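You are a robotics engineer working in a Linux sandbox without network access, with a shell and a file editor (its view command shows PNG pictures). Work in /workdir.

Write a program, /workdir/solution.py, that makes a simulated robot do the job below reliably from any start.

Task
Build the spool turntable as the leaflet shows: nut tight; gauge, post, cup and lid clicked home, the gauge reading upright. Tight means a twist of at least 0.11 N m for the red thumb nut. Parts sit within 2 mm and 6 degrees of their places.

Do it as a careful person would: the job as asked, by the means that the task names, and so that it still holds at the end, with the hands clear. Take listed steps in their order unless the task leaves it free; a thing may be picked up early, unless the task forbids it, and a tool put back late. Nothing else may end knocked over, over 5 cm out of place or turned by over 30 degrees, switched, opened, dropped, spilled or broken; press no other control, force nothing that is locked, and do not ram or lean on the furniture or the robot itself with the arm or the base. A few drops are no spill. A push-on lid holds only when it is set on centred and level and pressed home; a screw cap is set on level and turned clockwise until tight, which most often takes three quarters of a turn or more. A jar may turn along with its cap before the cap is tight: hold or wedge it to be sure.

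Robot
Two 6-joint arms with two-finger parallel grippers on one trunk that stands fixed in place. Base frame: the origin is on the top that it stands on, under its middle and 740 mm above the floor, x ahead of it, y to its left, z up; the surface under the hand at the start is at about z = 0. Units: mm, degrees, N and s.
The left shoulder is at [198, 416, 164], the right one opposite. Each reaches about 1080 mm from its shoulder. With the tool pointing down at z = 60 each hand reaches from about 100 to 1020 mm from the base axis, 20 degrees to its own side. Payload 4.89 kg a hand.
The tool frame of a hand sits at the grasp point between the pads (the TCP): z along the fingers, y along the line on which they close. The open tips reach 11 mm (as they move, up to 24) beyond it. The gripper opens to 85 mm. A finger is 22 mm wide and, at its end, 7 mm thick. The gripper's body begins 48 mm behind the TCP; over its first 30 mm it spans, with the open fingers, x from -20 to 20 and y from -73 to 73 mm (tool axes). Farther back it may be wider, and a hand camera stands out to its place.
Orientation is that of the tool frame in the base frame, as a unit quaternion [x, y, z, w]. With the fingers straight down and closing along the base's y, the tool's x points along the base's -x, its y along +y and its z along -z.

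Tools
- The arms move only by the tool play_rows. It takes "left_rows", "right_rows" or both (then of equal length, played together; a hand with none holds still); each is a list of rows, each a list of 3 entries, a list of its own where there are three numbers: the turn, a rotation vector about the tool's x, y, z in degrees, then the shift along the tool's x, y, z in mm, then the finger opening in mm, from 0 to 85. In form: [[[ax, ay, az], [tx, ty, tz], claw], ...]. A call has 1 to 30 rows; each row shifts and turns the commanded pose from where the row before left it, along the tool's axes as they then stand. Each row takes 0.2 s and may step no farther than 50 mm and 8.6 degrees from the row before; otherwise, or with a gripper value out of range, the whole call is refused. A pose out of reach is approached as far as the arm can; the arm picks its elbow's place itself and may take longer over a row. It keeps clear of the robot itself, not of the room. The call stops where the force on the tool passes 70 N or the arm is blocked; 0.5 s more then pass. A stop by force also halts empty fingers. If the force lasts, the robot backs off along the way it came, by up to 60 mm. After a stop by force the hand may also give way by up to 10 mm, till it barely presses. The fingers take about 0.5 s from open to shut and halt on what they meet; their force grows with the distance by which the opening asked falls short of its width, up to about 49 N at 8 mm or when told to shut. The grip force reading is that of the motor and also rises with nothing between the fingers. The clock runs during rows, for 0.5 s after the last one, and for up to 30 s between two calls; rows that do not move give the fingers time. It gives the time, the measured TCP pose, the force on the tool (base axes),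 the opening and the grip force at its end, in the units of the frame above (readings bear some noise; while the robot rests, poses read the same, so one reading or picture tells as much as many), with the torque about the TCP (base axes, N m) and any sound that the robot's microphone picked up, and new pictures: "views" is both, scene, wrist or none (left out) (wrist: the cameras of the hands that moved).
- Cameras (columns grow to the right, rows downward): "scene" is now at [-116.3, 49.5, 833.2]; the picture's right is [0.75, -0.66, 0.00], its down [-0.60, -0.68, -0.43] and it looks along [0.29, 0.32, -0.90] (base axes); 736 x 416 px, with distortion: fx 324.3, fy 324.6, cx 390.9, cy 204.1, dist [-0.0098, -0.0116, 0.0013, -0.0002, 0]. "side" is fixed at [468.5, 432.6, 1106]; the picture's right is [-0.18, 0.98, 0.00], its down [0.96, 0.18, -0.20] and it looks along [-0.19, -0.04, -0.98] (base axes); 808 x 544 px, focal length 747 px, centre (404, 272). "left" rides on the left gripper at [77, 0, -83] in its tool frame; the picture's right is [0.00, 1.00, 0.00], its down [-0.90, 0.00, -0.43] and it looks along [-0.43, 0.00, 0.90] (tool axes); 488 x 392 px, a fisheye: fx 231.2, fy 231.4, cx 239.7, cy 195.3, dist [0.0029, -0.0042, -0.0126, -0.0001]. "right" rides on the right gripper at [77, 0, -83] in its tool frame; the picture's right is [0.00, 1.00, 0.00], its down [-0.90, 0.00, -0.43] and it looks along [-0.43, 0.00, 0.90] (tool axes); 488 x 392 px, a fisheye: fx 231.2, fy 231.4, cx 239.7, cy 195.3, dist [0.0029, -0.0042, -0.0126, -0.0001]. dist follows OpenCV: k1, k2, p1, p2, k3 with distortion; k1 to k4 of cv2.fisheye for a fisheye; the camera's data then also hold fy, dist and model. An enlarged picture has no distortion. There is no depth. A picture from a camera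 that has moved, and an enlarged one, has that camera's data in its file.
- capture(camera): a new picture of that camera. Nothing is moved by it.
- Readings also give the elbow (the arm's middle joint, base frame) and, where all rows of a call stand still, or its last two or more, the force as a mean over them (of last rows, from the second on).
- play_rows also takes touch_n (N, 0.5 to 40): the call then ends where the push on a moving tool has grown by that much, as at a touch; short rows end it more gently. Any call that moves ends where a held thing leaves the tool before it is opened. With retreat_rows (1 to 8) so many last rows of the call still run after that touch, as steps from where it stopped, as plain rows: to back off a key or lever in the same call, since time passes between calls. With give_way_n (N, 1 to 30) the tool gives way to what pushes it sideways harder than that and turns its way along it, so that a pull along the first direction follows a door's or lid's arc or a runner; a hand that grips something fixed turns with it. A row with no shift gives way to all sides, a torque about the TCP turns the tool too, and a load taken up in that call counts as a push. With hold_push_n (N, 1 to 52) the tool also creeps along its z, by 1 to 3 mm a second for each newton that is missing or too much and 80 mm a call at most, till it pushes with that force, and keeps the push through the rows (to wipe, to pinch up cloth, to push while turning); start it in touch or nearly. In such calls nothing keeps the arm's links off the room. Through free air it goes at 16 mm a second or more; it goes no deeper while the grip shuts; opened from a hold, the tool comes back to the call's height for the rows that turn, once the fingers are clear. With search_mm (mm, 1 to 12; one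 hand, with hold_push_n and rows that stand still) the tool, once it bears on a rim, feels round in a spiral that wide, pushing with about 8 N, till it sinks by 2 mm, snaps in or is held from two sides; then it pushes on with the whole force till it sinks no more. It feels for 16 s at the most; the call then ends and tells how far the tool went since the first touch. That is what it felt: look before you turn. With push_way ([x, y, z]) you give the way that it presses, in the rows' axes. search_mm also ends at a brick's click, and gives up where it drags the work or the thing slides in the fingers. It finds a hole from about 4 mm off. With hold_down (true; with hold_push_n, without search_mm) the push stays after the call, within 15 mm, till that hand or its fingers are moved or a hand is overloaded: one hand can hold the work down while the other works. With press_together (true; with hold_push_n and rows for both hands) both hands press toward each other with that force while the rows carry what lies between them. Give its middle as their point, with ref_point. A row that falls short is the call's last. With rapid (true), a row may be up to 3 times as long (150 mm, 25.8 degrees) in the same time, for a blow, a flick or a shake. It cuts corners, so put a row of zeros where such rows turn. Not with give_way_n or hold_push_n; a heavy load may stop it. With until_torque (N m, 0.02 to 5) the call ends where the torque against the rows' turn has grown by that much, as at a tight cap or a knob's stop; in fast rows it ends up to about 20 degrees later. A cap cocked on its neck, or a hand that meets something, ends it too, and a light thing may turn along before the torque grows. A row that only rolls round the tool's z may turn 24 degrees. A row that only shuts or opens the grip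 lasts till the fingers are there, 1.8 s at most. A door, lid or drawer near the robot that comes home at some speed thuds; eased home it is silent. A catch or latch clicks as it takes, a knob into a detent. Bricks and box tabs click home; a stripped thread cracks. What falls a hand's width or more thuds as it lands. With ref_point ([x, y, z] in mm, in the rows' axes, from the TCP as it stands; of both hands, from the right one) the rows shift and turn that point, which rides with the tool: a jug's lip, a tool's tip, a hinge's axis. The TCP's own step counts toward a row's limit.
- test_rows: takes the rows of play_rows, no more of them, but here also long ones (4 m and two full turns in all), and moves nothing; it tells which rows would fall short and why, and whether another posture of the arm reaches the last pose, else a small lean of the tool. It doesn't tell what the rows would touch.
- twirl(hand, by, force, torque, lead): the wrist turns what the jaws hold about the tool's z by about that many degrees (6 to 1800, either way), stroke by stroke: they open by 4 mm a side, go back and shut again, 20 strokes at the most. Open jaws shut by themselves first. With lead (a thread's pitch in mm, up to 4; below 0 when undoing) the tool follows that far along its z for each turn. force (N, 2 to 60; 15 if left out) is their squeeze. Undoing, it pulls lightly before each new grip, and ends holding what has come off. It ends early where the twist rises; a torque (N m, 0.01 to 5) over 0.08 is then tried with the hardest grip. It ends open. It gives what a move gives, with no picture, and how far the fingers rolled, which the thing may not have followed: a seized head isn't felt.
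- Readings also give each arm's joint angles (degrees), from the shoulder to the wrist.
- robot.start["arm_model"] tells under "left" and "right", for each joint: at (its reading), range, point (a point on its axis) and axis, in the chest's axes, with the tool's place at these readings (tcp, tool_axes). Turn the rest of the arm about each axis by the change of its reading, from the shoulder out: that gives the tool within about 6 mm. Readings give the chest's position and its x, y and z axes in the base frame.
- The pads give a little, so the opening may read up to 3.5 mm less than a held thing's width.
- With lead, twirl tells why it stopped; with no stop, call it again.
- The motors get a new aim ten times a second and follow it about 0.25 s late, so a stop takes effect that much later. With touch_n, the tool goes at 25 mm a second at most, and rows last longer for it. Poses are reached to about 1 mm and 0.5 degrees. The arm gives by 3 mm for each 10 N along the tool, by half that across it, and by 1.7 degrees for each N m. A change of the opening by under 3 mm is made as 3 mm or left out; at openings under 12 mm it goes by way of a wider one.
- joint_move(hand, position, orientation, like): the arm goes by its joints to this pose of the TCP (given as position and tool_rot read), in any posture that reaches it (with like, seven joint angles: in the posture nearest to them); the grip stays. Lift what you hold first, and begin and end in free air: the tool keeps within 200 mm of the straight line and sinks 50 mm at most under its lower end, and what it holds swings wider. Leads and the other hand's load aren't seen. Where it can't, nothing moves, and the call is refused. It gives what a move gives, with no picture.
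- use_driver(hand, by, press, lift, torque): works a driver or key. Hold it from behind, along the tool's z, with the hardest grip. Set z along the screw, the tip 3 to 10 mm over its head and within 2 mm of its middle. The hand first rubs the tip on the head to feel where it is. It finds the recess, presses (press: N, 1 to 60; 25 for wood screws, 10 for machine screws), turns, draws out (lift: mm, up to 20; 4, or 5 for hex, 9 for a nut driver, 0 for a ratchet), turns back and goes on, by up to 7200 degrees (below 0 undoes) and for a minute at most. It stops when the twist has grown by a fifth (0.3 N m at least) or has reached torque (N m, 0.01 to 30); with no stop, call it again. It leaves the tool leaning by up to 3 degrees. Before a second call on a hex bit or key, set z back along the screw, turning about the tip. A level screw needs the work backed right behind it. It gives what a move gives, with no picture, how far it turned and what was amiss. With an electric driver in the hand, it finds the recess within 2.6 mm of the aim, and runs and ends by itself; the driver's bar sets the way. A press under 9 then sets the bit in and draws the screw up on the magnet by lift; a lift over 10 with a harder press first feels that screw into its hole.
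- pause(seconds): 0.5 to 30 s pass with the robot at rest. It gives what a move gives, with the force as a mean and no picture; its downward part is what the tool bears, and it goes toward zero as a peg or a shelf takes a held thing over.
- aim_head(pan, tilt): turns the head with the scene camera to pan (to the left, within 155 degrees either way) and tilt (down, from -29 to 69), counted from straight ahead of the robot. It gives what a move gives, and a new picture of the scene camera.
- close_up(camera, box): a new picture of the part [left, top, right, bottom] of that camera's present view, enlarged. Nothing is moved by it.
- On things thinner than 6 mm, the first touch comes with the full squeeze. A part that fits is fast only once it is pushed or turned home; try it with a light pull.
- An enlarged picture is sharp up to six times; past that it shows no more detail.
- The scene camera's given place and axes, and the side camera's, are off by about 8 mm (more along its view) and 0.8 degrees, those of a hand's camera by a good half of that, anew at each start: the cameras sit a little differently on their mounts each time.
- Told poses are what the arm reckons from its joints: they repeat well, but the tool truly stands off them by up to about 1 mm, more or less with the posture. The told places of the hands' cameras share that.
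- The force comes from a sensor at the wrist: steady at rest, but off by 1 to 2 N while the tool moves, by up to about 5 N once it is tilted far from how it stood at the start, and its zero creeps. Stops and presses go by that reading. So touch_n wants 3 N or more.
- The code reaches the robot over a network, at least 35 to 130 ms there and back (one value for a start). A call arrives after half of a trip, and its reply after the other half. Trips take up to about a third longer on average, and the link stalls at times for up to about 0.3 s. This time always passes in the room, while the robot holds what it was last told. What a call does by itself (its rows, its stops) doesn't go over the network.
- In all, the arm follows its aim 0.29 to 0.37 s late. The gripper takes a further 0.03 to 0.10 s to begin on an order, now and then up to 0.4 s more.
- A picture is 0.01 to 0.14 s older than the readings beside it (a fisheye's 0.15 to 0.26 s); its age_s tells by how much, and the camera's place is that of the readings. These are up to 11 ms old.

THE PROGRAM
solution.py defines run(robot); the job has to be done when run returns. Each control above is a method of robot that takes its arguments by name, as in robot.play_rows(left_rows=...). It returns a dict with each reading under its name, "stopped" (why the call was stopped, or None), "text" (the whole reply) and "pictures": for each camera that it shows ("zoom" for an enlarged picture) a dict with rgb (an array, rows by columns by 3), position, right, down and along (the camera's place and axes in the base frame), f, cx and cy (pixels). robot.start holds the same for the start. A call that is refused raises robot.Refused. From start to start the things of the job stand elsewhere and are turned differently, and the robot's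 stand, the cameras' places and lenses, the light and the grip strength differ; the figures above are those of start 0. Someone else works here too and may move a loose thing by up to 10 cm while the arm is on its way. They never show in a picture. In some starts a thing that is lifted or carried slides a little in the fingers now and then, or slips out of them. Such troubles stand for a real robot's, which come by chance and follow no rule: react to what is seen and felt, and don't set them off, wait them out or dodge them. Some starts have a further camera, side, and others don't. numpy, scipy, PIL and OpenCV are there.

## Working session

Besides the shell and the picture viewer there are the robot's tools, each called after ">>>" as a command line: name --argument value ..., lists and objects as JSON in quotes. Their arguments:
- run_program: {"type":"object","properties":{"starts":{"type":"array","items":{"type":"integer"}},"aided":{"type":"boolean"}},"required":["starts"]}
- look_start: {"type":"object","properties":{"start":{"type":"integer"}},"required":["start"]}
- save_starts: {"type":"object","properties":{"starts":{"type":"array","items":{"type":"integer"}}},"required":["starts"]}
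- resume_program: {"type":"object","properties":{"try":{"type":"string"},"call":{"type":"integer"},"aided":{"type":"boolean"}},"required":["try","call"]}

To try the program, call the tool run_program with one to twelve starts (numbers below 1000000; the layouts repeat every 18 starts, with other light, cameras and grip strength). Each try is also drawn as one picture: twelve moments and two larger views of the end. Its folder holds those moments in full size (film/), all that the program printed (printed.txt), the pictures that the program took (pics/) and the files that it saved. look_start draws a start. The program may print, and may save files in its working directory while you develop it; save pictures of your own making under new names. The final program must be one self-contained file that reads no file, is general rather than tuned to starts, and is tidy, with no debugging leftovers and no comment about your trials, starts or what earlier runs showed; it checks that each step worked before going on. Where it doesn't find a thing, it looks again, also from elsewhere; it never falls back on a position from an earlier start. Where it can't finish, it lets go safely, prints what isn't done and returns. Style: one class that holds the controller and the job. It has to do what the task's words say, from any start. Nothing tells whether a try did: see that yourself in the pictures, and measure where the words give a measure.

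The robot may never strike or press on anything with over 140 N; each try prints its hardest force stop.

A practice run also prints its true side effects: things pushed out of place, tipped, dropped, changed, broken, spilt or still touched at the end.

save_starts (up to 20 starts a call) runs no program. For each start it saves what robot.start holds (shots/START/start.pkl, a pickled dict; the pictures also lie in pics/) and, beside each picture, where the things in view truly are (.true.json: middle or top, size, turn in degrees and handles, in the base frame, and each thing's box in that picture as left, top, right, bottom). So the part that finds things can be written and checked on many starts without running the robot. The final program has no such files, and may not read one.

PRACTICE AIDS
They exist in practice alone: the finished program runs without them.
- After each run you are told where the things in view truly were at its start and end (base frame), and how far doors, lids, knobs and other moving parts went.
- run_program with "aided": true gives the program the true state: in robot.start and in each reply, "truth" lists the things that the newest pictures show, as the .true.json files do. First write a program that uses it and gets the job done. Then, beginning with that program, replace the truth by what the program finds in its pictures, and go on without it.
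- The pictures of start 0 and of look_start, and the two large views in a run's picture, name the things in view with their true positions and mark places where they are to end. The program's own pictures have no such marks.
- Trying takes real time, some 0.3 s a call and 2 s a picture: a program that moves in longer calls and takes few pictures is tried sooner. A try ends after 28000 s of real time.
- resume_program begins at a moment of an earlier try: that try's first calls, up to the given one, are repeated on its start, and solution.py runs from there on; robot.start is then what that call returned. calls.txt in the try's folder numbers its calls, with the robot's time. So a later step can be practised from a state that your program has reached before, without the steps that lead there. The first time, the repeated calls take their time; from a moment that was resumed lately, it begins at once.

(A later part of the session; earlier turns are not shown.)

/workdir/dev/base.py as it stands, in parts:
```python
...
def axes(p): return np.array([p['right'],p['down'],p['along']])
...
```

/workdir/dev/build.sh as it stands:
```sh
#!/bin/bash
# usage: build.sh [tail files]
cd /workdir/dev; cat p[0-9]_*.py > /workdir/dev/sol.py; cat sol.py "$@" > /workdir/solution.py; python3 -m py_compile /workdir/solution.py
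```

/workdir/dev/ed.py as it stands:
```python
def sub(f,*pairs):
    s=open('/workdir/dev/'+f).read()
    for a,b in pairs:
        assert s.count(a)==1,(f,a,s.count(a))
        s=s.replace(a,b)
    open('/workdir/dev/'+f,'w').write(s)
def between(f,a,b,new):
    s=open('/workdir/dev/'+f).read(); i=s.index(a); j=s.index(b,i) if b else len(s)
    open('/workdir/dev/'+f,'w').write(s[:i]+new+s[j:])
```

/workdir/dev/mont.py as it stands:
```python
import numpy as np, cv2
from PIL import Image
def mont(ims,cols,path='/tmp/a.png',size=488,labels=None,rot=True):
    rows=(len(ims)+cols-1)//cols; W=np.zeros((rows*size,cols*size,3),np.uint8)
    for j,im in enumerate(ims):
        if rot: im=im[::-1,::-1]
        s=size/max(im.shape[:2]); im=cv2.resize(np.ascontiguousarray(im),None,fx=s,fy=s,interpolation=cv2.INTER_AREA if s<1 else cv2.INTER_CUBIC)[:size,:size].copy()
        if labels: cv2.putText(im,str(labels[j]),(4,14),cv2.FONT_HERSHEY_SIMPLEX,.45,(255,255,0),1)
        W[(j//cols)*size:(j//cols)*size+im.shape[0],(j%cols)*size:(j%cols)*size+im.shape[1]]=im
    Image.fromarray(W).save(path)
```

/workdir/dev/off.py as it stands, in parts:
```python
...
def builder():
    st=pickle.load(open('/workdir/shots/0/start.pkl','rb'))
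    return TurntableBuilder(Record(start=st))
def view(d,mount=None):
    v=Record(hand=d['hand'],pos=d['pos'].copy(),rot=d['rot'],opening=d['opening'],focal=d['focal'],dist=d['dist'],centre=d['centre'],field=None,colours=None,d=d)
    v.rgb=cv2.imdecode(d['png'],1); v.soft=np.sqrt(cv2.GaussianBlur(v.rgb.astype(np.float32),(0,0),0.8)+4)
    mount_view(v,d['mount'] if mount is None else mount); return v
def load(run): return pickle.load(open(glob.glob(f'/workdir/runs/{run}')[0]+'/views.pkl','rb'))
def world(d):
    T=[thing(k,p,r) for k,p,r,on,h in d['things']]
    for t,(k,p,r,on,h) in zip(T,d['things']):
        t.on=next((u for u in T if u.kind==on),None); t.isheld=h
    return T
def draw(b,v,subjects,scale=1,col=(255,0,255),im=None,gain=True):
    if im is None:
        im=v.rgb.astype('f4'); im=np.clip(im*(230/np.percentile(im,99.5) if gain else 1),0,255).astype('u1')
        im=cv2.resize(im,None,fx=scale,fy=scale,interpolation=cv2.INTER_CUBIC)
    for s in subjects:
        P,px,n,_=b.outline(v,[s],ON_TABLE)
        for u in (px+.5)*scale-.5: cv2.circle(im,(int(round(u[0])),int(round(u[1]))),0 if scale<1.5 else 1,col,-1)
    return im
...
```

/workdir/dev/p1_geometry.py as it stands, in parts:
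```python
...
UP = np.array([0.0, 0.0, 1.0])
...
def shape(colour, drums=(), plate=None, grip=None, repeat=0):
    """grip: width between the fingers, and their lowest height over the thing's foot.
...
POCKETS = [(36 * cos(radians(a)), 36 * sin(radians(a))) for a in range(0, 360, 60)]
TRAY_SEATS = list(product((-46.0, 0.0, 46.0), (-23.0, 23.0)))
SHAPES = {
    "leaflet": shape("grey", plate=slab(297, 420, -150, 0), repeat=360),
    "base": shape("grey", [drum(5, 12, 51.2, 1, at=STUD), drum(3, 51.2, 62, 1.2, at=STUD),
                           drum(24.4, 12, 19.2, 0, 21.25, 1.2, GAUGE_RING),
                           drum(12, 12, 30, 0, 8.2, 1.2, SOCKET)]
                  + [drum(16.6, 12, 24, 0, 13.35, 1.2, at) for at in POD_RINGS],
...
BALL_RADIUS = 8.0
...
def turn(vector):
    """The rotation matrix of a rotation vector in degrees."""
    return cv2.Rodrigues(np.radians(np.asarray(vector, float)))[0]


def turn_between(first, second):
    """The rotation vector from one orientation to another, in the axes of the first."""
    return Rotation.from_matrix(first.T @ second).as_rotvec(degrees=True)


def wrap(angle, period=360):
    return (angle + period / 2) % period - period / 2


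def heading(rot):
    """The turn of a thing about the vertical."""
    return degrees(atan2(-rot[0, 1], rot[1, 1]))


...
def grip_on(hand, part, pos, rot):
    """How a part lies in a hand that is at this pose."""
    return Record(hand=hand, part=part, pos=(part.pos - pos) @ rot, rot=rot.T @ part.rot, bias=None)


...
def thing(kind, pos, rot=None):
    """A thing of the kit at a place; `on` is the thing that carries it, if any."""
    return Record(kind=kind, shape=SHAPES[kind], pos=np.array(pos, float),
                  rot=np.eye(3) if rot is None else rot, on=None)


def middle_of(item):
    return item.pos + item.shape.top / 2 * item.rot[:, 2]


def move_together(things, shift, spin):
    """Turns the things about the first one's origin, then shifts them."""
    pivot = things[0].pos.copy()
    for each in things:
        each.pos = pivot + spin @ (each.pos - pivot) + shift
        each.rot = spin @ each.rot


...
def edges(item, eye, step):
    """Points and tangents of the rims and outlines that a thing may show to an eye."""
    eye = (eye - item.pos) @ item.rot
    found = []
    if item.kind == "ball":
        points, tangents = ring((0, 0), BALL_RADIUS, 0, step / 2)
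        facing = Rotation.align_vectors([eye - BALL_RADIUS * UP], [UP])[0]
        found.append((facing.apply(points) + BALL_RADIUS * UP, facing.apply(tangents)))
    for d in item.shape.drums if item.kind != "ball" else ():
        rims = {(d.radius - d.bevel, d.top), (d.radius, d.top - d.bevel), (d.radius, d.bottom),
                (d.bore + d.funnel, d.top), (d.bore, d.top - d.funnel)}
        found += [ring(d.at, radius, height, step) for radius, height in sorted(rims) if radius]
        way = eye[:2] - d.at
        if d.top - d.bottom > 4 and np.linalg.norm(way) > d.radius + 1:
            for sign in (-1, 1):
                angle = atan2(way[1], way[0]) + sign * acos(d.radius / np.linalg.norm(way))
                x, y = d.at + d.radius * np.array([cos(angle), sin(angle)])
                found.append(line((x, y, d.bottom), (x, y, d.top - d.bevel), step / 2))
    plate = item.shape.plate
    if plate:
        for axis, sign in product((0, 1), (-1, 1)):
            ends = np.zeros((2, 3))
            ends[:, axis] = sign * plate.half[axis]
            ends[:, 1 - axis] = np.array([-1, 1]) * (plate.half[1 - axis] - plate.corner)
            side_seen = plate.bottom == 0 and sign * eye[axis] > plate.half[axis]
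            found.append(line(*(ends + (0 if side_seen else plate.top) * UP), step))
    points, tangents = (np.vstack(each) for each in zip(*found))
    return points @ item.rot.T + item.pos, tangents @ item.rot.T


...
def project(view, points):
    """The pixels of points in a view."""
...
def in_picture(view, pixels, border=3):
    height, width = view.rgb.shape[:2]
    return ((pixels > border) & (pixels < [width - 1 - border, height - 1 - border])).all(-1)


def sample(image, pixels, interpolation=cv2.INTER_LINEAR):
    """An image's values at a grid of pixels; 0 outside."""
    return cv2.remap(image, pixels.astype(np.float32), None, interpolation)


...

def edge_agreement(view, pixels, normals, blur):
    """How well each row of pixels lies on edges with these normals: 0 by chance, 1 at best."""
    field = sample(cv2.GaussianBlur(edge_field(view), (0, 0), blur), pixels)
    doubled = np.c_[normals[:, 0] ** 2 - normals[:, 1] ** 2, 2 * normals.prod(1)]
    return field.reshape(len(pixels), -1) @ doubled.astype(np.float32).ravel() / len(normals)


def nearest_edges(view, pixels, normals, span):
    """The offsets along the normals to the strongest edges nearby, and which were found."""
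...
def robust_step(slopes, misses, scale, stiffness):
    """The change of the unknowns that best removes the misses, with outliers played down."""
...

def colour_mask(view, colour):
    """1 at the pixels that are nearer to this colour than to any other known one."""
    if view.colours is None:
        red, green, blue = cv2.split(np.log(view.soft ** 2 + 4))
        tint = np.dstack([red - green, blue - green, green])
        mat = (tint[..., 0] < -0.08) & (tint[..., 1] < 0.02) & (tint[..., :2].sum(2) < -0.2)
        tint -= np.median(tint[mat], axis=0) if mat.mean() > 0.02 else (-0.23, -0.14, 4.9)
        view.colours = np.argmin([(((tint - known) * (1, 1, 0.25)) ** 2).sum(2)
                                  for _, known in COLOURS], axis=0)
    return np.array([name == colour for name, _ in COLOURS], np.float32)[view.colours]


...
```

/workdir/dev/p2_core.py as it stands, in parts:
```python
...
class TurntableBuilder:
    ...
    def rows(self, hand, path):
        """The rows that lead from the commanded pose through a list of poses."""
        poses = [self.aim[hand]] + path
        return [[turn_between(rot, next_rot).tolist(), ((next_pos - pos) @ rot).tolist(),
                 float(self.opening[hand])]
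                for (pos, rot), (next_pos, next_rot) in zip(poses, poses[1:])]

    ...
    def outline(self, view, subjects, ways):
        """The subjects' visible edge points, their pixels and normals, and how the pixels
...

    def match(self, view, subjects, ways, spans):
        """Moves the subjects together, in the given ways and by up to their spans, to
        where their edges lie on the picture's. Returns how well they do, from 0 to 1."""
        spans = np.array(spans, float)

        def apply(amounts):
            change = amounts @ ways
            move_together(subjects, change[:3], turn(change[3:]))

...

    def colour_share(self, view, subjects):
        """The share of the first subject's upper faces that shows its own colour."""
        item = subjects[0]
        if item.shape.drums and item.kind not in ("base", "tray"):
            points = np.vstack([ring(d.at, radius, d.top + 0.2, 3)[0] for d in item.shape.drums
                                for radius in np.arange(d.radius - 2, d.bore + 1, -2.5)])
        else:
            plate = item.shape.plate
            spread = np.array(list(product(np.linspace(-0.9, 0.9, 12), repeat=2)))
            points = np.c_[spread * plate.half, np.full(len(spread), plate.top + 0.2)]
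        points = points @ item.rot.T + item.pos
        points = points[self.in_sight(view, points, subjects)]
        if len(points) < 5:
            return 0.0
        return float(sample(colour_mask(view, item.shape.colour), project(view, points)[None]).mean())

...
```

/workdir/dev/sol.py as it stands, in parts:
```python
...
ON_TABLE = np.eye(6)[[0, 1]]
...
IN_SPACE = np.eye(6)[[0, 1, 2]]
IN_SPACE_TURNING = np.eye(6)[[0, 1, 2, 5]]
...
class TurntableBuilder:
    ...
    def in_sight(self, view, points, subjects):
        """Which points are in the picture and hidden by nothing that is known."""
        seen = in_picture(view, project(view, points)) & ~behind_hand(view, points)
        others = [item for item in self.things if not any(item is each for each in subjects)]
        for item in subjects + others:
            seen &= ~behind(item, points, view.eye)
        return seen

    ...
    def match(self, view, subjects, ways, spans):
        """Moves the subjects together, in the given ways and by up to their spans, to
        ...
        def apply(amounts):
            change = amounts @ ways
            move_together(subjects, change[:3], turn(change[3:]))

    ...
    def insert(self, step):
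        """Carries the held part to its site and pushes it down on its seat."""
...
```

>>> resume_program --try "026_start119" --call 71

```text
start 119: the program ran to its end; ended at 131 s after 6 calls; force stops 0; side effects: none; picture: runs/027_start119/film.png
truly, at the start (base frame, mm): turntable base middle [250.0, 424.0, 31.0], turned -96.0 degrees; race disc middle [88.0, 546.0, 7.0], turned -103.0 degrees; ball cage middle [169.0, 781.0, 7.0], turned -44.0 degrees; spool platter middle [90.0, 280.0, 10.0], turned -85.0 degrees; sample spool middle [376.0, 106.0, 22.0], turned -82.0 degrees; steel ball middle [284.0, 699.0, 13.0], turned -89.0 degrees; steel ball middle [284.0, 653.0, 13.0], turned -89.0 degrees; steel ball middle [285.0, 607.0, 13.0], turned -89.0 degrees; steel ball middle [330.0, 699.0, 13.0], turned -89.0 degrees; steel ball middle [330.0, 653.0, 13.0], turned -89.0 degrees; steel ball middle [331.0, 607.0, 13.0], turned -89.0 degrees; felt plug middle [274.0, 207.0, 9.0], turned -117.0 degrees; desiccant pod middle [197.0, 664.0, 20.0], turned -100.0 degrees; desiccant pod middle [279.0, 786.0, 20.0], turned -105.0 degrees; red thumb nut middle [158.0, 106.0, 7.0], turned -89.0 degrees; wiper post middle [296.0, 272.0, 24.0], turned -107.0 degrees
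truly, at the end (base frame, mm): turntable base middle [250.0, 424.0, 31.0], turned -96.0 degrees; race disc middle [88.0, 546.0, 7.0], turned -103.0 degrees; ball cage middle [169.0, 781.0, 7.0], turned -44.0 degrees; spool platter middle [90.0, 280.0, 10.0], turned -85.0 degrees; sample spool middle [376.0, 106.0, 22.0], turned -82.0 degrees; steel ball middle [284.0, 699.0, 13.0], turned -89.0 degrees; steel ball middle [284.0, 653.0, 13.0], turned -89.0 degrees; steel ball middle [285.0, 607.0, 13.0], turned -89.0 degrees; steel ball middle [330.0, 699.0, 13.0], turned -89.0 degrees; steel ball middle [330.0, 653.0, 13.0], turned -89.0 degrees; steel ball middle [331.0, 607.0, 13.0], turned -89.0 degrees; felt plug middle [274.0, 207.0, 9.0], turned -117.0 degrees; desiccant pod middle [197.0, 664.0, 20.0], turned -100.0 degrees; desiccant pod middle [279.0, 786.0, 20.0], turned -105.0 degrees; red thumb nut middle [158.0, 106.0, 7.0], turned -89.0 degrees; wiper post middle [296.0, 272.0, 24.0], turned -107.0 degrees
[145.8, 757.5, 97.4] [-0.273, 0.943, 0.051, 0.184]
[145.8, 757.5, 97.4] [-0.273, 0.943, 0.051, 0.184] 0.182 [-0.5352  0.8447 -0.0044]
[145.8, 757.5, 97.4] [-0.273, 0.943, 0.051, 0.184] 0.179 [-0.5353  0.8447 -0.0044]
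[145.8, 757.5, 97.4] [-0.273, 0.943, 0.051, 0.184] 0.186 [-0.5353  0.8447 -0.0044]
488 [[0.01, -0.02], [0.02, -0.0], [0.01, 0.04]] 3.1782954
488 [[-0.02, 0.01], [0.03, 0.02], [-0.06, -0.02]] 3.630232
```

```bash
cd /workdir/dev; cat > /tmp/c.py <<'E'
import sys; sys.path.insert(0,'/workdir/dev')
from off import *
D=load('026_start119'); b=builder(); ims=[]
mount=D[18]['mount']
for i in range(12,18):
    v=view(D[i],mount); c=thing('cage',[169.5,780.5,0],turn([0,0,16])); b.things=[c]
    s=b.match(v,[c],IN_SPACE,(4,4,4)); s=b.match(v,[c],IN_SPACE_TURNING,(1.5,1.5,4,3)); p=c.pos.copy(); h=heading(c.rot)
    s2=b.match(v,[c],np.eye(6),(.5,.5,.5,1,1,1))
    print(i,round(s,2),p,round(h,2),'|',round(s2,2),c.pos,turn_between(np.eye(3),c.rot))
    ims.append(draw(b,v,[c],1))
mont(ims[3:],3,size=480,rot=False)
E
python3 /tmp/c.py
```

```text
12 0.83 [169.85 780.33   0.04] 16.75 | 0.83 [169.86 780.36  -0.06] [ 0.09 -0.17 16.73]
13 0.86 [169.71 780.37   0.23] 16.74 | 0.86 [169.71 780.37   0.25] [-0.06  0.09 16.74]
14 0.8 [169.86 780.45  -0.03] 16.72 | 0.8 [169.87 780.44  -0.01] [-0.11  0.07 16.75]
15 0.77 [169.64 780.3   -0.18] 16.75 | 0.77 [169.69 780.22  -0.1 ] [-0.05 -0.19 16.68]
16 0.73 [169.78 780.68   0.42] 16.84 | 0.74 [169.9  780.74   0.3 ] [-0.2  -0.28 16.71]
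17 0.79 [169.75 780.19   0.24] 16.75 | 0.8 [169.81 780.19   0.08] [-0.08 -0.29 16.75]
```

View /tmp/a.png

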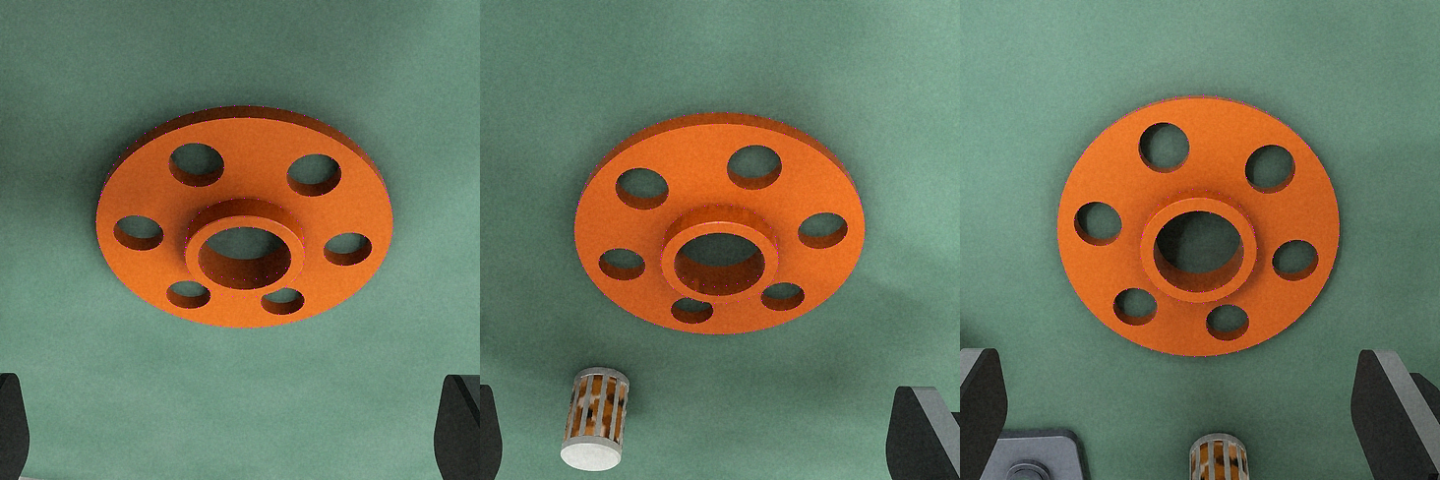

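```bash
cd /workdir/dev; cp -r /workdir/dev /workdir/dev_bak1; cat > /tmp/e.py <<'E'
import sys; sys.path.insert(0,'/workdir/dev')
from ed import *
sub('p1_geometry.py',
('''        found.append((facing.apply(points) + BALL_RADIUS * UP, facing.apply(tangents)))
''','''        found.append((facing.apply(points) + BALL_RADIUS * UP, facing.apply(tangents)))
        # The ball mirrors the horizon where its normal is halfway from there to the eye.
        normals = unit(unit(eye - BALL_RADIUS * UP) + points @ item.rot / BALL_RADIUS)
        found.append((BALL_RADIUS * (normals + UP), unit(np.roll(normals, 1, 0) - np.roll(normals, -1, 0))))
'''),
('''def wrap(angle''','''def unit(vectors):
    return vectors / np.linalg.norm(vectors, axis=-1, keepdims=True)


def wrap(angle'''))
E
python3 /tmp/e.py; ./build.sh; cat > /tmp/c.py <<'E'
import sys; sys.path.insert(0,'/workdir/dev')
from off import *
b=builder(); ims=[]; lab=[]
for run,idx in (('026_start110',[66,68]),('026_start117',[71,72,74,79,80,83]),):
  D=load(run)
  for i in idx:
    v=view(D[i]); b.things=world(D[i]); at=D[i]['at']
    p=min((t for t in b.things if t.kind=='ball'),key=lambda t:np.linalg.norm(middle_of(t)-at)); p0=p.pos.copy()
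    s=b.match(v,[p],ON_TABLE,(6,6)); print(run,i,round(s,2),p.pos-p0)
    im=draw(b,v,[p],1); c=project(v,p.pos+8*UP).astype(int); ims.append(cv2.resize(im[max(0,c[1]-90):c[1]+90,max(0,c[0]-90):c[0]+90],None,fx=2,fy=2,interpolation=cv2.INTER_NEAREST))
mont(ims,4,size=360,rot=False)
E
python3 /tmp/c.py
```

```text
026_start110 66 0.31 [0.02 1.74 0.  ]
026_start110 68 0.32 [0.09 0.93 0.  ]
026_start117 71 0.43 [-1.52  1.72  0.  ]
026_start117 72 0.24 [-1.96 -4.86  0.  ]
026_start117 74 0.23 [-0.02 -0.16  0.  ]
026_start117 79 0.6 [ 0.06 -0.03  0.  ]
026_start117 80 0.45 [-1.69  0.97  0.  ]
026_start117 83 0.23 [0.04 0.09 0.  ]
```

View /tmp/a.png

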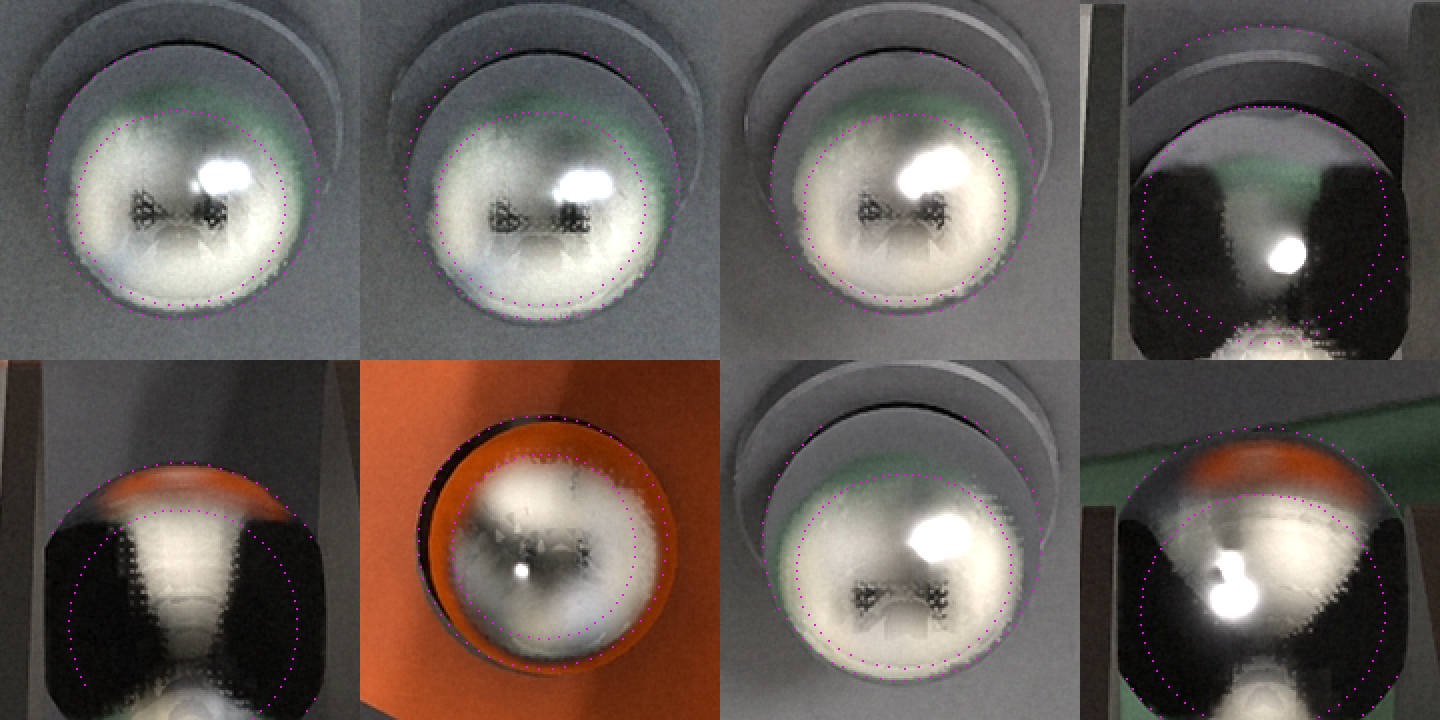

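```bash
cd /workdir/dev; cp ../dev_bak1/p1_geometry.py .; cat > /tmp/e.py <<'E'
import sys; sys.path.insert(0,'/workdir/dev')
from ed import *
sub('p1_geometry.py',
('''def wrap(angle''','''def unit(vector):
    return vector / np.linalg.norm(vector)


def wrap(angle'''))
E
python3 /tmp/e.py; ./build.sh; cat > /tmp/c.py <<'E'
import sys; sys.path.insert(0,'/workdir/dev')
from off import *
b=builder()
def gleam(v,c):
    px=project(v,c); r=4.5*v.focal[0]/np.linalg.norm(c-v.eye)
    g=np.array([p for p in product(np.linspace(-1,1,21),repeat=2) if hypot(*p)<=1])
    if not in_picture(v,px,r+2): return None
    s=sample(v.soft,(px+r*g)[None])[0]**2
    lum=np.log(s.max(1)); grey=np.log(s.max(1)/s.min(1))
    hi=np.log(v.soft.max(2)**2); rough=np.abs(hi-cv2.GaussianBlur(hi,(0,0),r/3))
    return np.percentile(lum,97)-np.percentile(lum,10), np.median(grey), sample(rough,(px+r*g)[None]).mean()
R={}
import os
for run in sorted(os.listdir('/workdir/runs')):
  if not os.path.exists(f'/workdir/runs/{run}/views.pkl') or run<'016': continue
  for i,d in enumerate(load(run)):
    if d['dist'] is not None or 'things' not in d: continue
    T=world(d); balls=[t for t in T if t.kind=='ball' and not t.isheld]
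    cage=next((t for t in T if t.kind=='cage' and t.on),None); tray=next((t for t in T if t.kind=='tray'),None)
    if not cage or any(t.kind=='platter' and (t.on or t.isheld) for t in T): continue
    v=view(d); b.things=T
    for name,c in [('pocket',cage.pos+cage.rot@(*p,8)) for p in POCKETS]+[('seat',tray.pos+tray.rot@(*p,13)) for p in TRAY_SEATS]:
        if any(t.isheld and t.kind=='ball' and np.linalg.norm(project(v,middle_of(t))-project(v,c))<20*v.focal[0]/np.linalg.norm(c-v.eye) for t in T): continue
        full=any(np.linalg.norm(middle_of(t)-c)<5 for t in balls)
        if not b.in_sight(v,c+np.array([[0,0,0],[4,0,0],[-4,0,0],[0,4,0],[0,-4,0.]]),[]).all() or d['opening']<17 and name=='seat': continue
        g=gleam(v,c)
        if g: R.setdefault((name,full),[]).append(g)
for k,a in R.items(): print(k,len(a)); print(np.percentile(a,[0,5,50,95,100],axis=0).T)
E
python3 /tmp/c.py
```

```text
('pocket', False) 64
[[0.07 0.11 0.21 0.41 0.62]
 [0.08 0.1  0.18 0.26 0.32]
 [0.01 0.02 0.03 0.05 0.06]]
('seat', True) 24
[[0.95 1.03 1.14 1.39 1.43]
 [0.04 0.04 0.05 0.08 0.09]
 [0.15 0.15 0.18 0.2  0.2 ]]
('pocket', True) 36
[[0.3  0.36 0.94 1.24 1.35]
 [0.05 0.05 0.06 0.1  0.12]
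 [0.03 0.05 0.15 0.22 0.24]]
```

```bash
cd /workdir/dev; cat >> /tmp/c.py <<'E'
mont(IM[:12],6,size=200,labels=LB[:12],rot=False)
E
sed -i 's/^R={}/R={};IM=[];LB=[]/; s/        if g: R.setdefault((name,full),\[\]).append(g)/        if g: R.setdefault((name,full),[]).append(g)\n        if g and full and g[0]<0.8: q=project(v,c).astype(int); k=int(14*v.focal[0]\/np.linalg.norm(c-v.eye)); IM.append(cv2.getRectSubPix(v.rgb,(2*k,2*k),(float(q[0]),float(q[1])))); LB.append(f"{run[:3]} {i} {g[0]:.2f} {g[2]:.2f}")/' /tmp/c.py; python3 /tmp/c.py >/dev/null
```

```text
(no output)
```

View /tmp/a.png

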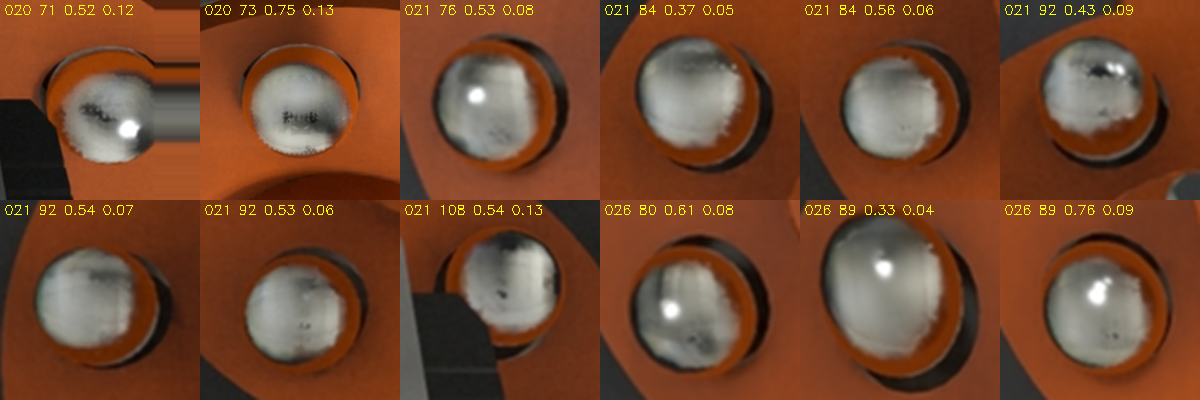

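```bash
cd /workdir/dev; sed -i 's/r=4.5\*v.focal/r=float(sys.argv[1])*v.focal/; s/np.percentile(lum,97)-np.percentile(lum,10), np.median(grey)/np.percentile(lum,99)-np.percentile(lum,1), np.percentile(lum,99.5)-np.median(lum)/; s/^mont(IM.*//; s/np.linspace(-1,1,21)/np.linspace(-1,1,41)/; s/(0,0),r\/3)/(0,0),r\/6)/' /tmp/c.py; for r in 7 9; do python3 /tmp/c.py $r; done
```

```text
('pocket', False) 61
[[0.32 0.33 0.59 0.93 1.01]
 [0.09 0.1  0.17 0.27 0.59]
 [0.01 0.02 0.04 0.07 0.07]]
('seat', True) 24
[[1.16 1.23 1.41 2.04 2.09]
 [0.63 0.64 0.8  1.04 1.08]
 [0.1  0.1  0.11 0.14 0.14]]
('pocket', True) 36
[[0.74 0.8  1.29 1.81 2.1 ]
 [0.24 0.28 0.56 0.71 0.78]
 [0.05 0.05 0.11 0.15 0.16]]
('pocket', False) 60
[[0.5  0.61 0.88 1.14 1.29]
 [0.15 0.23 0.4  0.56 0.64]
 [0.04 0.05 0.09 0.12 0.12]]
('seat', True) 24
[[1.59 1.63 1.86 1.99 2.09]
 [0.88 0.88 1.02 1.24 1.32]
 [0.13 0.13 0.15 0.16 0.16]]
('pocket', True) 35
[[0.83 0.99 1.83 2.16 2.27]
 [0.32 0.46 0.62 0.74 0.79]
 [0.08 0.08 0.17 0.22 0.24]]
```

```bash
cd /workdir/dev; diff ../dev_bak1/p1_geometry.py p1_geometry.py; cat > /tmp/c.py <<'E'
import sys,os; sys.path.insert(0,'/workdir/dev')
from off import *
b=builder()
def gleam(v,c,R):
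    px=project(v,c); r=R*v.focal[0]/np.linalg.norm(c-v.eye)
    g=np.array([p for p in product(np.linspace(-1,1,31),repeat=2) if hypot(*p)<=1])
    lum=2*np.log(sample(v.soft,(px+r*g)[None])[0].max(1))
    return np.percentile(lum,99)-np.percentile(lum,1)
R={}
for run in sorted(os.listdir('/workdir/runs')):
  if not os.path.exists(f'/workdir/runs/{run}/views.pkl') or run<'016': continue
  for i,d in enumerate(load(run)):
    if d['dist'] is not None or 'things' not in d or d['opening']<17: continue
    T=world(d); balls=[t for t in T if t.kind=='ball' and np.linalg.norm(middle_of(t)-d['at'])<1]
    if balls:
        v=view(d); c=balls[0].pos+8*UP; R.setdefault(balls[0].on.kind if balls[0].on else None,[]).append([gleam(v,c,r) for r in (4,5,6)]+[np.linalg.norm(c-v.eye)])
for k,a in R.items(): print(k,len(a)); print(np.percentile(a,[0,5,50,95,100],axis=0).T)
E
python3 /tmp/c.py
```

```text
137a138,141
> def unit(vector):
>     return vector / np.linalg.norm(vector)
> 
> 
tray 24
[[  1.25   1.27   1.49   1.9    1.96]
 [  1.22   1.35   1.46   1.83   1.84]
 [  1.17   1.3    1.41   1.74   1.75]
 [143.08 144.36 151.02 157.33 157.38]]
base 19
[[  1.3    1.31   1.5    1.83   1.88]
 [  1.29   1.3    1.48   1.78   1.88]
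 [  1.23   1.23   1.44   1.7    1.87]
 [147.76 148.82 160.5  167.34 167.7 ]]
```

```bash
cd /workdir/dev; cat > /tmp/e.py <<'E'
import sys; sys.path.insert(0,'/workdir/dev')
from ed import *
between('p2_core.py','    def match(self','    def colour_share','''    def agreement(self, view, subjects):
        """How well the subjects' edges lie on the picture's: 0 by chance, 1 at best."""
        points, pixels, normals, _ = self.outline(view, subjects, ON_TABLE)
        if len(points) < 12:
            return 0.0
        return float(edge_agreement(view, pixels[None], normals, sharpness(view, subjects[0]))[0])

    def match(self, view, subjects, ways, spans):
        """Moves the subjects together, in the given ways and by up to their spans, to
        where their edges lie on the picture's. Returns how well they then agree."""
        spans = np.array(spans, float)

        def apply(amounts):
            change = amounts @ ways
            move_together(subjects, change[:3], turn(change[3:]))

        fine, blur = sharpness(view, subjects[0]), np.inf
        while blur > fine:
            points, pixels, normals, slopes = self.outline(view, subjects, ways)
            if len(points) < 12:
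                return 0.0
            rates = np.sqrt((slopes ** 2).sum(1).mean(0))
            blur = max(fine, min(0.6 * blur, (np.prod(2 * spans * rates) / 6000) ** (1 / len(ways))))
            counts = np.minimum(np.ceil(spans * rates / blur), 60).astype(int)
            grid = np.stack(np.meshgrid(*(np.arange(-n, n + 1) * span / n for n, span
                                          in zip(counts, spans))), -1).reshape(-1, len(ways))
            few = slice(None, None, len(points) // 160 + 1)
            shifted = pixels[few] + (slopes[few] @ grid.T.astype(np.float32)).transpose(2, 0, 1)
            apply(grid[edge_agreement(view, shifted, normals[few], blur).argmax()])
            spans = np.minimum(spans, 2.5 * blur / rates)
        for span in (2.5 * fine, 2 * fine, 1.6 * fine):
            points, pixels, normals, slopes = self.outline(view, subjects, ways)
            if len(points) < 12:
                return 0.0
            misses, found = nearest_edges(view, pixels, normals, span)
            across = np.einsum("ni,nik->nk", normals, slopes)
            apply(robust_step(across[found], misses[found], 0.6 * fine, 0.2 * rates ** 2))
        view.seen = (points[found], (pixels + normals * misses[:, None])[found], normals[found])
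        return self.agreement(view, subjects)

    def best_match(self, view, part, spins, *stages):
        """Turns a part about its middle by each of the spins, matches it in stages of ways
        and spans, and leaves it at the best match. Returns how well that agrees."""
        middle, rot, results = middle_of(part), part.rot, []
        for spin in spins:
            part.rot = turn(spin) @ rot
            part.pos = middle - part.shape.top / 2 * part.rot[:, 2]
            scores = [self.match(view, [part], *stage) for stage in stages]
            results.append((scores[-1], part.pos, part.rot))
        score, part.pos, part.rot = max(results, key=lambda each: each[0])
        return score

''')
sub('p1_geometry.py',('''def edge_agreement(''','''def sharpness(view, item):
    """To how many pixels the edges of a thing can be matched."""
    return max(0.8, 0.2 * view.focal[0] / np.linalg.norm(item.pos - view.eye))


def edge_agreement('''),
('''def colour_mask(''','''def gleams(view, ball):
    """Whether a mirror ball is there: it shows the bright room beside the dark hand."""
    middle = ball.pos + BALL_RADIUS * UP
    spread = np.array(list(product(np.linspace(-3.2, 3.2, 25), repeat=2))) @ view.axes[:, :2].T
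    light = sample(view.soft, project(view, middle + spread)[None]).max(2) ** 2
    return np.percentile(light, 99) > 2.6 * np.percentile(light, 1)


def colour_mask('''))
E
python3 /tmp/e.py; ./build.sh; cat > /tmp/inh.py <<'E'
import sys,os; sys.path.insert(0,'/workdir/dev')
from off import *
b=builder(); rows=[]; ims=[]; lab=[]
for run in sorted(os.listdir('/workdir/runs')):
  if not os.path.exists(f'/workdir/runs/{run}/views.pkl') or run<sys.argv[1]: continue
  ref=None; last=None
  for i,d in enumerate(load(run)):
    T=world(d); H=[t for t in T if t.isheld]
    if not H: ref=None; continue
    p=H[0]
    if d['dist'] is not None or np.linalg.norm(d['at']-middle_of(p))>2: continue
    v=view(d); b.things=T
    ways=np.zeros((4,6)); ways[:3,:3],ways[3,3:]=v.rot.T,v.rot[:,1]
    if ref is None:
        sa=b.agreement(v,[p]); s=b.match(v,[p],ways[:2],(1,1)); ref=grip_on('',p,v.pos,v.rot); ref.s=s; rows.append((run,i,p.kind,'ref',sa,s)); continue
    p.pos,p.rot=v.pos+v.rot@ref.pos,v.rot@ref.rot; m0=middle_of(p)
    s0=b.agreement(v,[p]); t=time.time()
    if p.kind=='ball': s1=b.match(v,[p],ways[:3],(5,.5,5))
    else: s1=b.best_match(v,p,[a*v.rot[:,1] for a in (0,-8,8,-16,16,-24,24)],(ways[:3],(9,.7,9)),(ways,(1.5,.5,1.5,5)))
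    g=grip_on('',p,v.pos,v.rot)
    rows.append((run,i,p.kind,'chk',ref.s,s0,s1))
    if s1-s0>0.05 or s0<ref.s-0.12:
        print(run,i,p.kind,'ref %.2f s0 %.2f s1 %.2f'%(ref.s,s0,s1),(middle_of(p)-m0)@v.rot,turn_between(ref.rot.T,g.rot.T)[1].round(1),'%.1fs'%(time.time()-t))
        ims.append(draw(b,v,[p],1)); lab.append(f'{run} {i}')
print(len(rows))
for k in SHAPES:
    a=[r[4:] for r in rows if r[2]==k and r[3]=='chk']
    if a: a=np.array(a); print(k,len(a),'ref',np.percentile(a[:,0],[0,50]),'s0-ref',np.percentile(a[:,1]-a[:,0],[10,50]),'s1-s0',np.percentile(a[:,2]-a[:,1],[50,90]))
mont(ims[:12],4,size=360,labels=lab[:12],rot=False)
E
python3 /tmp/inh.py 021
```

```text
021_start11 41 gauge ref 0.48 s0 0.39 s1 0.47 [-0.68 -0.01  1.21] -0.1 0.8s
021_start11 50 race ref 0.80 s0 0.81 s1 0.87 [-0.21  0.03  1.07] 0.1 0.4s
021_start11 66 ball ref 0.63 s0 0.38 s1 0.65 [-1.94 -0.02  1.8 ] -0.0 0.0s
021_start11 74 ball ref 0.65 s0 0.47 s1 0.60 [-1.32  0.    1.66] -0.0 0.0s
021_start11 82 ball ref 0.56 s0 0.30 s1 0.63 [-2.64  0.2   2.47] -0.0 0.0s
021_start11 90 ball ref 0.63 s0 0.40 s1 0.62 [-1.49  0.06  1.34] -0.0 0.0s
021_start11 98 ball ref 0.61 s0 0.43 s1 0.66 [-2.54 -0.03  2.56] -0.0 0.0s
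021_start11 106 ball ref 0.62 s0 0.40 s1 0.61 [-2.12  0.01  2.21] 0.0 0.0s
021_start11 118 platter ref 0.82 s0 0.68 s1 0.78 [-0.12 -0.05  0.83] -4.2 0.6s
021_start11 126 nut ref 0.67 s0 0.64 s1 0.72 [-1.29  0.02  1.44] 1.0 0.6s
021_start11 134 post ref 0.55 s0 0.44 s1 0.55 [-0.63  0.    0.2 ] 1.1 0.6s
021_start11 142 cup ref 0.51 s0 0.43 s1 0.58 [-1.48  0.06  1.41] 1.3 0.8s
022_start11 3 nut ref 0.67 s0 0.60 s1 0.69 [-1.37  0.04  1.43] 1.4 0.6s
022_start11 8 nut ref 0.67 s0 0.70 s1 0.78 [-1.56  0.02  1.78] -0.4 0.5s
022_start11 9 nut ref 0.67 s0 0.70 s1 0.78 [-1.57  0.03  1.79] -0.4 0.5s
022_start11 13 nut ref 0.67 s0 0.63 s1 0.74 [-1.53  0.05  1.65] -1.3 0.5s
022_start11 14 nut ref 0.67 s0 0.65 s1 0.74 [-1.49  0.04  1.67] -1.4 0.5s
022_start11 15 nut ref 0.67 s0 0.36 s1 0.74 [0.09 0.11 1.52] 1.2 0.6s
024_start11 6 nut ref 0.68 s0 0.65 s1 0.72 [-1.19  0.04  1.23] 1.4 0.6s
024_start11 9 nut ref 0.68 s0 0.63 s1 0.71 [-1.23  0.03  1.27] 1.4 0.6s
024_start11 15 post ref 0.56 s0 0.52 s1 0.63 [-1.   -0.07  0.71] 0.6 0.5s
024_start11 18 post ref 0.56 s0 0.50 s1 0.61 [-0.75 -0.05  0.47] 0.7 0.5s
024_start11 24 cup ref 0.55 s0 0.48 s1 0.59 [-1.26  0.01  1.13] 1.3 0.7s
024_start11 27 cup ref 0.55 s0 0.50 s1 0.60 [-1.24 -0.01  1.11] 1.3 0.7s
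024_start11 33 felt ref 0.22 s0 0.05 s1 0.09 [ 1.52 -0.77 12.45] 12.0 0.5s
025_start11 6 nut ref 0.65 s0 0.61 s1 0.71 [-1.57  0.02  1.63] 1.5 0.6s
025_start11 9 nut ref 0.65 s0 0.60 s1 0.72 [-1.63  0.01  1.75] 1.3 0.6s
025_start11 15 post ref 0.57 s0 0.49 s1 0.63 [-1.02 -0.09  0.69] 0.8 0.5s
025_start11 18 post ref 0.57 s0 0.48 s1 0.62 [-1.   -0.1   0.71] 0.7 0.5s
025_start11 24 cup ref 0.56 s0 0.49 s1 0.60 [-1.18  0.03  1.01] 1.4 0.7s
025_start11 27 cup ref 0.56 s0 0.51 s1 0.60 [-1.19 -0.    1.05] 1.3 0.8s
025_start11 33 felt ref 0.50 s0 0.33 s1 0.56 [-2.66 -0.4   3.02] 1.2 0.6s
025_start11 36 felt ref 0.50 s0 0.38 s1 0.58 [-2.47 -0.4   2.78] 1.1 0.6s
025_start11 42 lid ref 0.61 s0 0.59 s1 0.67 [-1.04  0.11  1.23] 0.4 0.7s
025_start11 45 lid ref 0.61 s0 0.55 s1 0.64 [-1.07  0.11  1.25] 0.5 0.7s
025_start11 51 spool ref 0.82 s0 0.73 s1 0.81 [ 0.09 -0.    0.95] 0.5 0.4s
025_start11 54 spool ref 0.82 s0 0.73 s1 0.81 [ 0.13 -0.08  0.66] 0.8 0.4s
026_start108 25 pod ref 0.52 s0 0.53 s1 0.61 [ 0.93 -0.14 -1.22] -0.2 0.9s
026_start108 34 pod ref 0.53 s0 0.53 s1 0.59 [ 3.69 -0.06  9.27] 27.3 0.9s
026_start109 34 pod ref 0.52 s0 0.55 s1 0.68 [ 1.48 -0.17 13.23] 25.2 0.8s
026_start110 22 pod ref 0.57 s0 0.51 s1 0.59 [-3.79  0.2  13.06] 8.6 0.8s
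026_start110 25 pod ref 0.57 s0 0.56 s1 0.65 [-3.49  0.22 12.57] 8.7 0.8s
026_start110 51 race ref 0.74 s0 0.60 s1 0.64 [-0.49 -0.    0.89] -2.0 0.4s
026_start112 22 pod ref 0.81 s0 0.68 s1 0.74 [ 0.48  0.15 -0.37] -0.3 0.8s
026_start112 25 pod ref 0.81 s0 0.18 s1 0.67 [-9.45  0.14  0.69] -0.4 0.7s
026_start113 25 pod ref 0.49 s0 0.55 s1 0.66 [-0.29  0.26 11.93] 18.4 0.9s
026_start113 31 pod ref 0.45 s0 0.43 s1 0.50 [3.65 0.9  9.07] 27.1 0.7s
026_start113 34 pod ref 0.45 s0 0.45 s1 0.58 [3.78 0.88 8.89] 27.0 0.7s
026_start115 22 pod ref 0.68 s0 0.61 s1 0.66 [-0.06  0.53 11.42] 17.8 0.8s
026_start115 69 ball ref 0.72 s0 0.49 s1 0.75 [-1.96  0.07  2.06] 0.0 0.0s
026_start115 72 ball ref 0.72 s0 0.62 s1 0.77 [-1.06  0.11  0.73] -0.0 0.0s
026_start115 87 ball ref 0.70 s0 0.57 s1 0.67 [-0.87 -0.    0.96] 0.0 0.0s
026_start115 90 ball ref 0.70 s0 0.64 s1 0.71 [-0.53  0.01  0.59] 0.0 0.0s
026_start115 96 ball ref 0.70 s0 0.58 s1 0.65 [-0.7   0.    0.86] 0.0 0.0s
026_start115 99 ball ref 0.70 s0 0.65 s1 0.72 [-0.96 -0.01  1.15] 0.0 0.0s
026_start115 105 ball ref 0.77 s0 0.55 s1 0.78 [-1.88 -0.05  1.96] 0.0 0.0s
026_start115 108 ball ref 0.77 s0 0.63 s1 0.82 [-1.13  0.04  0.88] 0.0 0.0s
026_start115 114 ball ref 0.73 s0 0.50 s1 0.67 [-2.91  0.11  3.17] 0.0 0.0s
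026_start115 117 ball ref 0.73 s0 0.63 s1 0.81 [-1.34  0.06  1.25] -0.0 0.0s
026_start115 142 post ref 0.50 s0 0.41 s1 0.51 [-0.99 -0.05  0.94] 0.3 0.6s
026_start115 145 post ref 0.50 s0 0.43 s1 0.52 [-0.88 -0.05  0.82] 0.3 0.5s
026_start115 151 cup ref 0.46 s0 0.41 s1 0.49 [-0.43 -0.    0.08] 1.4 0.8s
026_start115 154 cup ref 0.46 s0 0.43 s1 0.48 [-0.45 -0.02  0.12] 1.4 0.8s
026_start116 31 pod ref 0.58 s0 0.55 s1 0.64 [ 2.47  0.43 11.73] 27.9 0.8s
026_start116 34 pod ref 0.58 s0 0.58 s1 0.67 [ 3.06  0.43 10.71] 27.9 0.8s
026_start117 28 pod ref 0.59 s0 0.56 s1 0.65 [-0.58 -0.27 12.21] 16.8 0.8s
026_start117 37 pod ref 0.51 s0 0.55 s1 0.62 [ 2.35 -0.44 11.02] 25.5 0.8s
026_start117 74 ball ref 0.55 s0 0.32 s1 0.54 [-2.61  0.22  3.31] 0.0 0.0s
026_start117 77 ball ref 0.55 s0 0.56 s1 0.73 [-0.62  0.2   0.45] 0.0 0.0s
026_start117 83 ball ref 0.63 s0 0.47 s1 0.51 [-2.23  0.13  2.86] -0.0 0.0s
026_start118 28 pod ref 0.42 s0 0.56 s1 0.67 [-0.57  0.04 12.06] 17.4 0.8s
026_start119 24 pod ref 0.45 s0 0.38 s1 0.47 [-1.35  0.43  7.59] 7.7 0.8s
026_start119 27 pod ref 0.45 s0 0.42 s1 0.51 [-0.57  0.45  6.19] 7.4 0.8s
216
spool 2 ref [0.82 0.82] s0-ref [-0.08 -0.08] s1-s0 [0.07 0.07]
platter 3 ref [0.75 0.75] s0-ref [-0.12 -0.03] s1-s0 [0.01 0.08]
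race 7 ref [0.69 0.74] s0-ref [-0.07  0.  ] s1-s0 [0.03 0.04]
cage 7 ref [0.76 0.85] s0-ref [-0.09 -0.07] s1-s0 [0.   0.01]
gauge 19 ref [0.48 0.59] s0-ref [-0.03  0.  ] s1-s0 [0.   0.02]
pod 47 ref [0.42 0.58] s0-ref [-0.08 -0.02] s1-s0 [0.04 0.1 ]
cup 7 ref [0.46 0.55] s0-ref [-0.08 -0.06] s1-s0 [0.09 0.13]
lid 2 ref [0.61 0.61] s0-ref [-0.06 -0.04] s1-s0 [0.08 0.08]
felt 3 ref [0.22 0.5 ] s0-ref [-0.17 -0.17] s1-s0 [0.19 0.22]
nut 15 ref [0.61 0.67] s0-ref [-0.06 -0.03] s1-s0 [0.08 0.11]
post 7 ref [0.5  0.56] s0-ref [-0.1  -0.08] s1-s0 [0.11 0.14]
ball 21 ref [0.55 0.7 ] s0-ref [-0.23 -0.16] s1-s0 [0.17 0.26]
```

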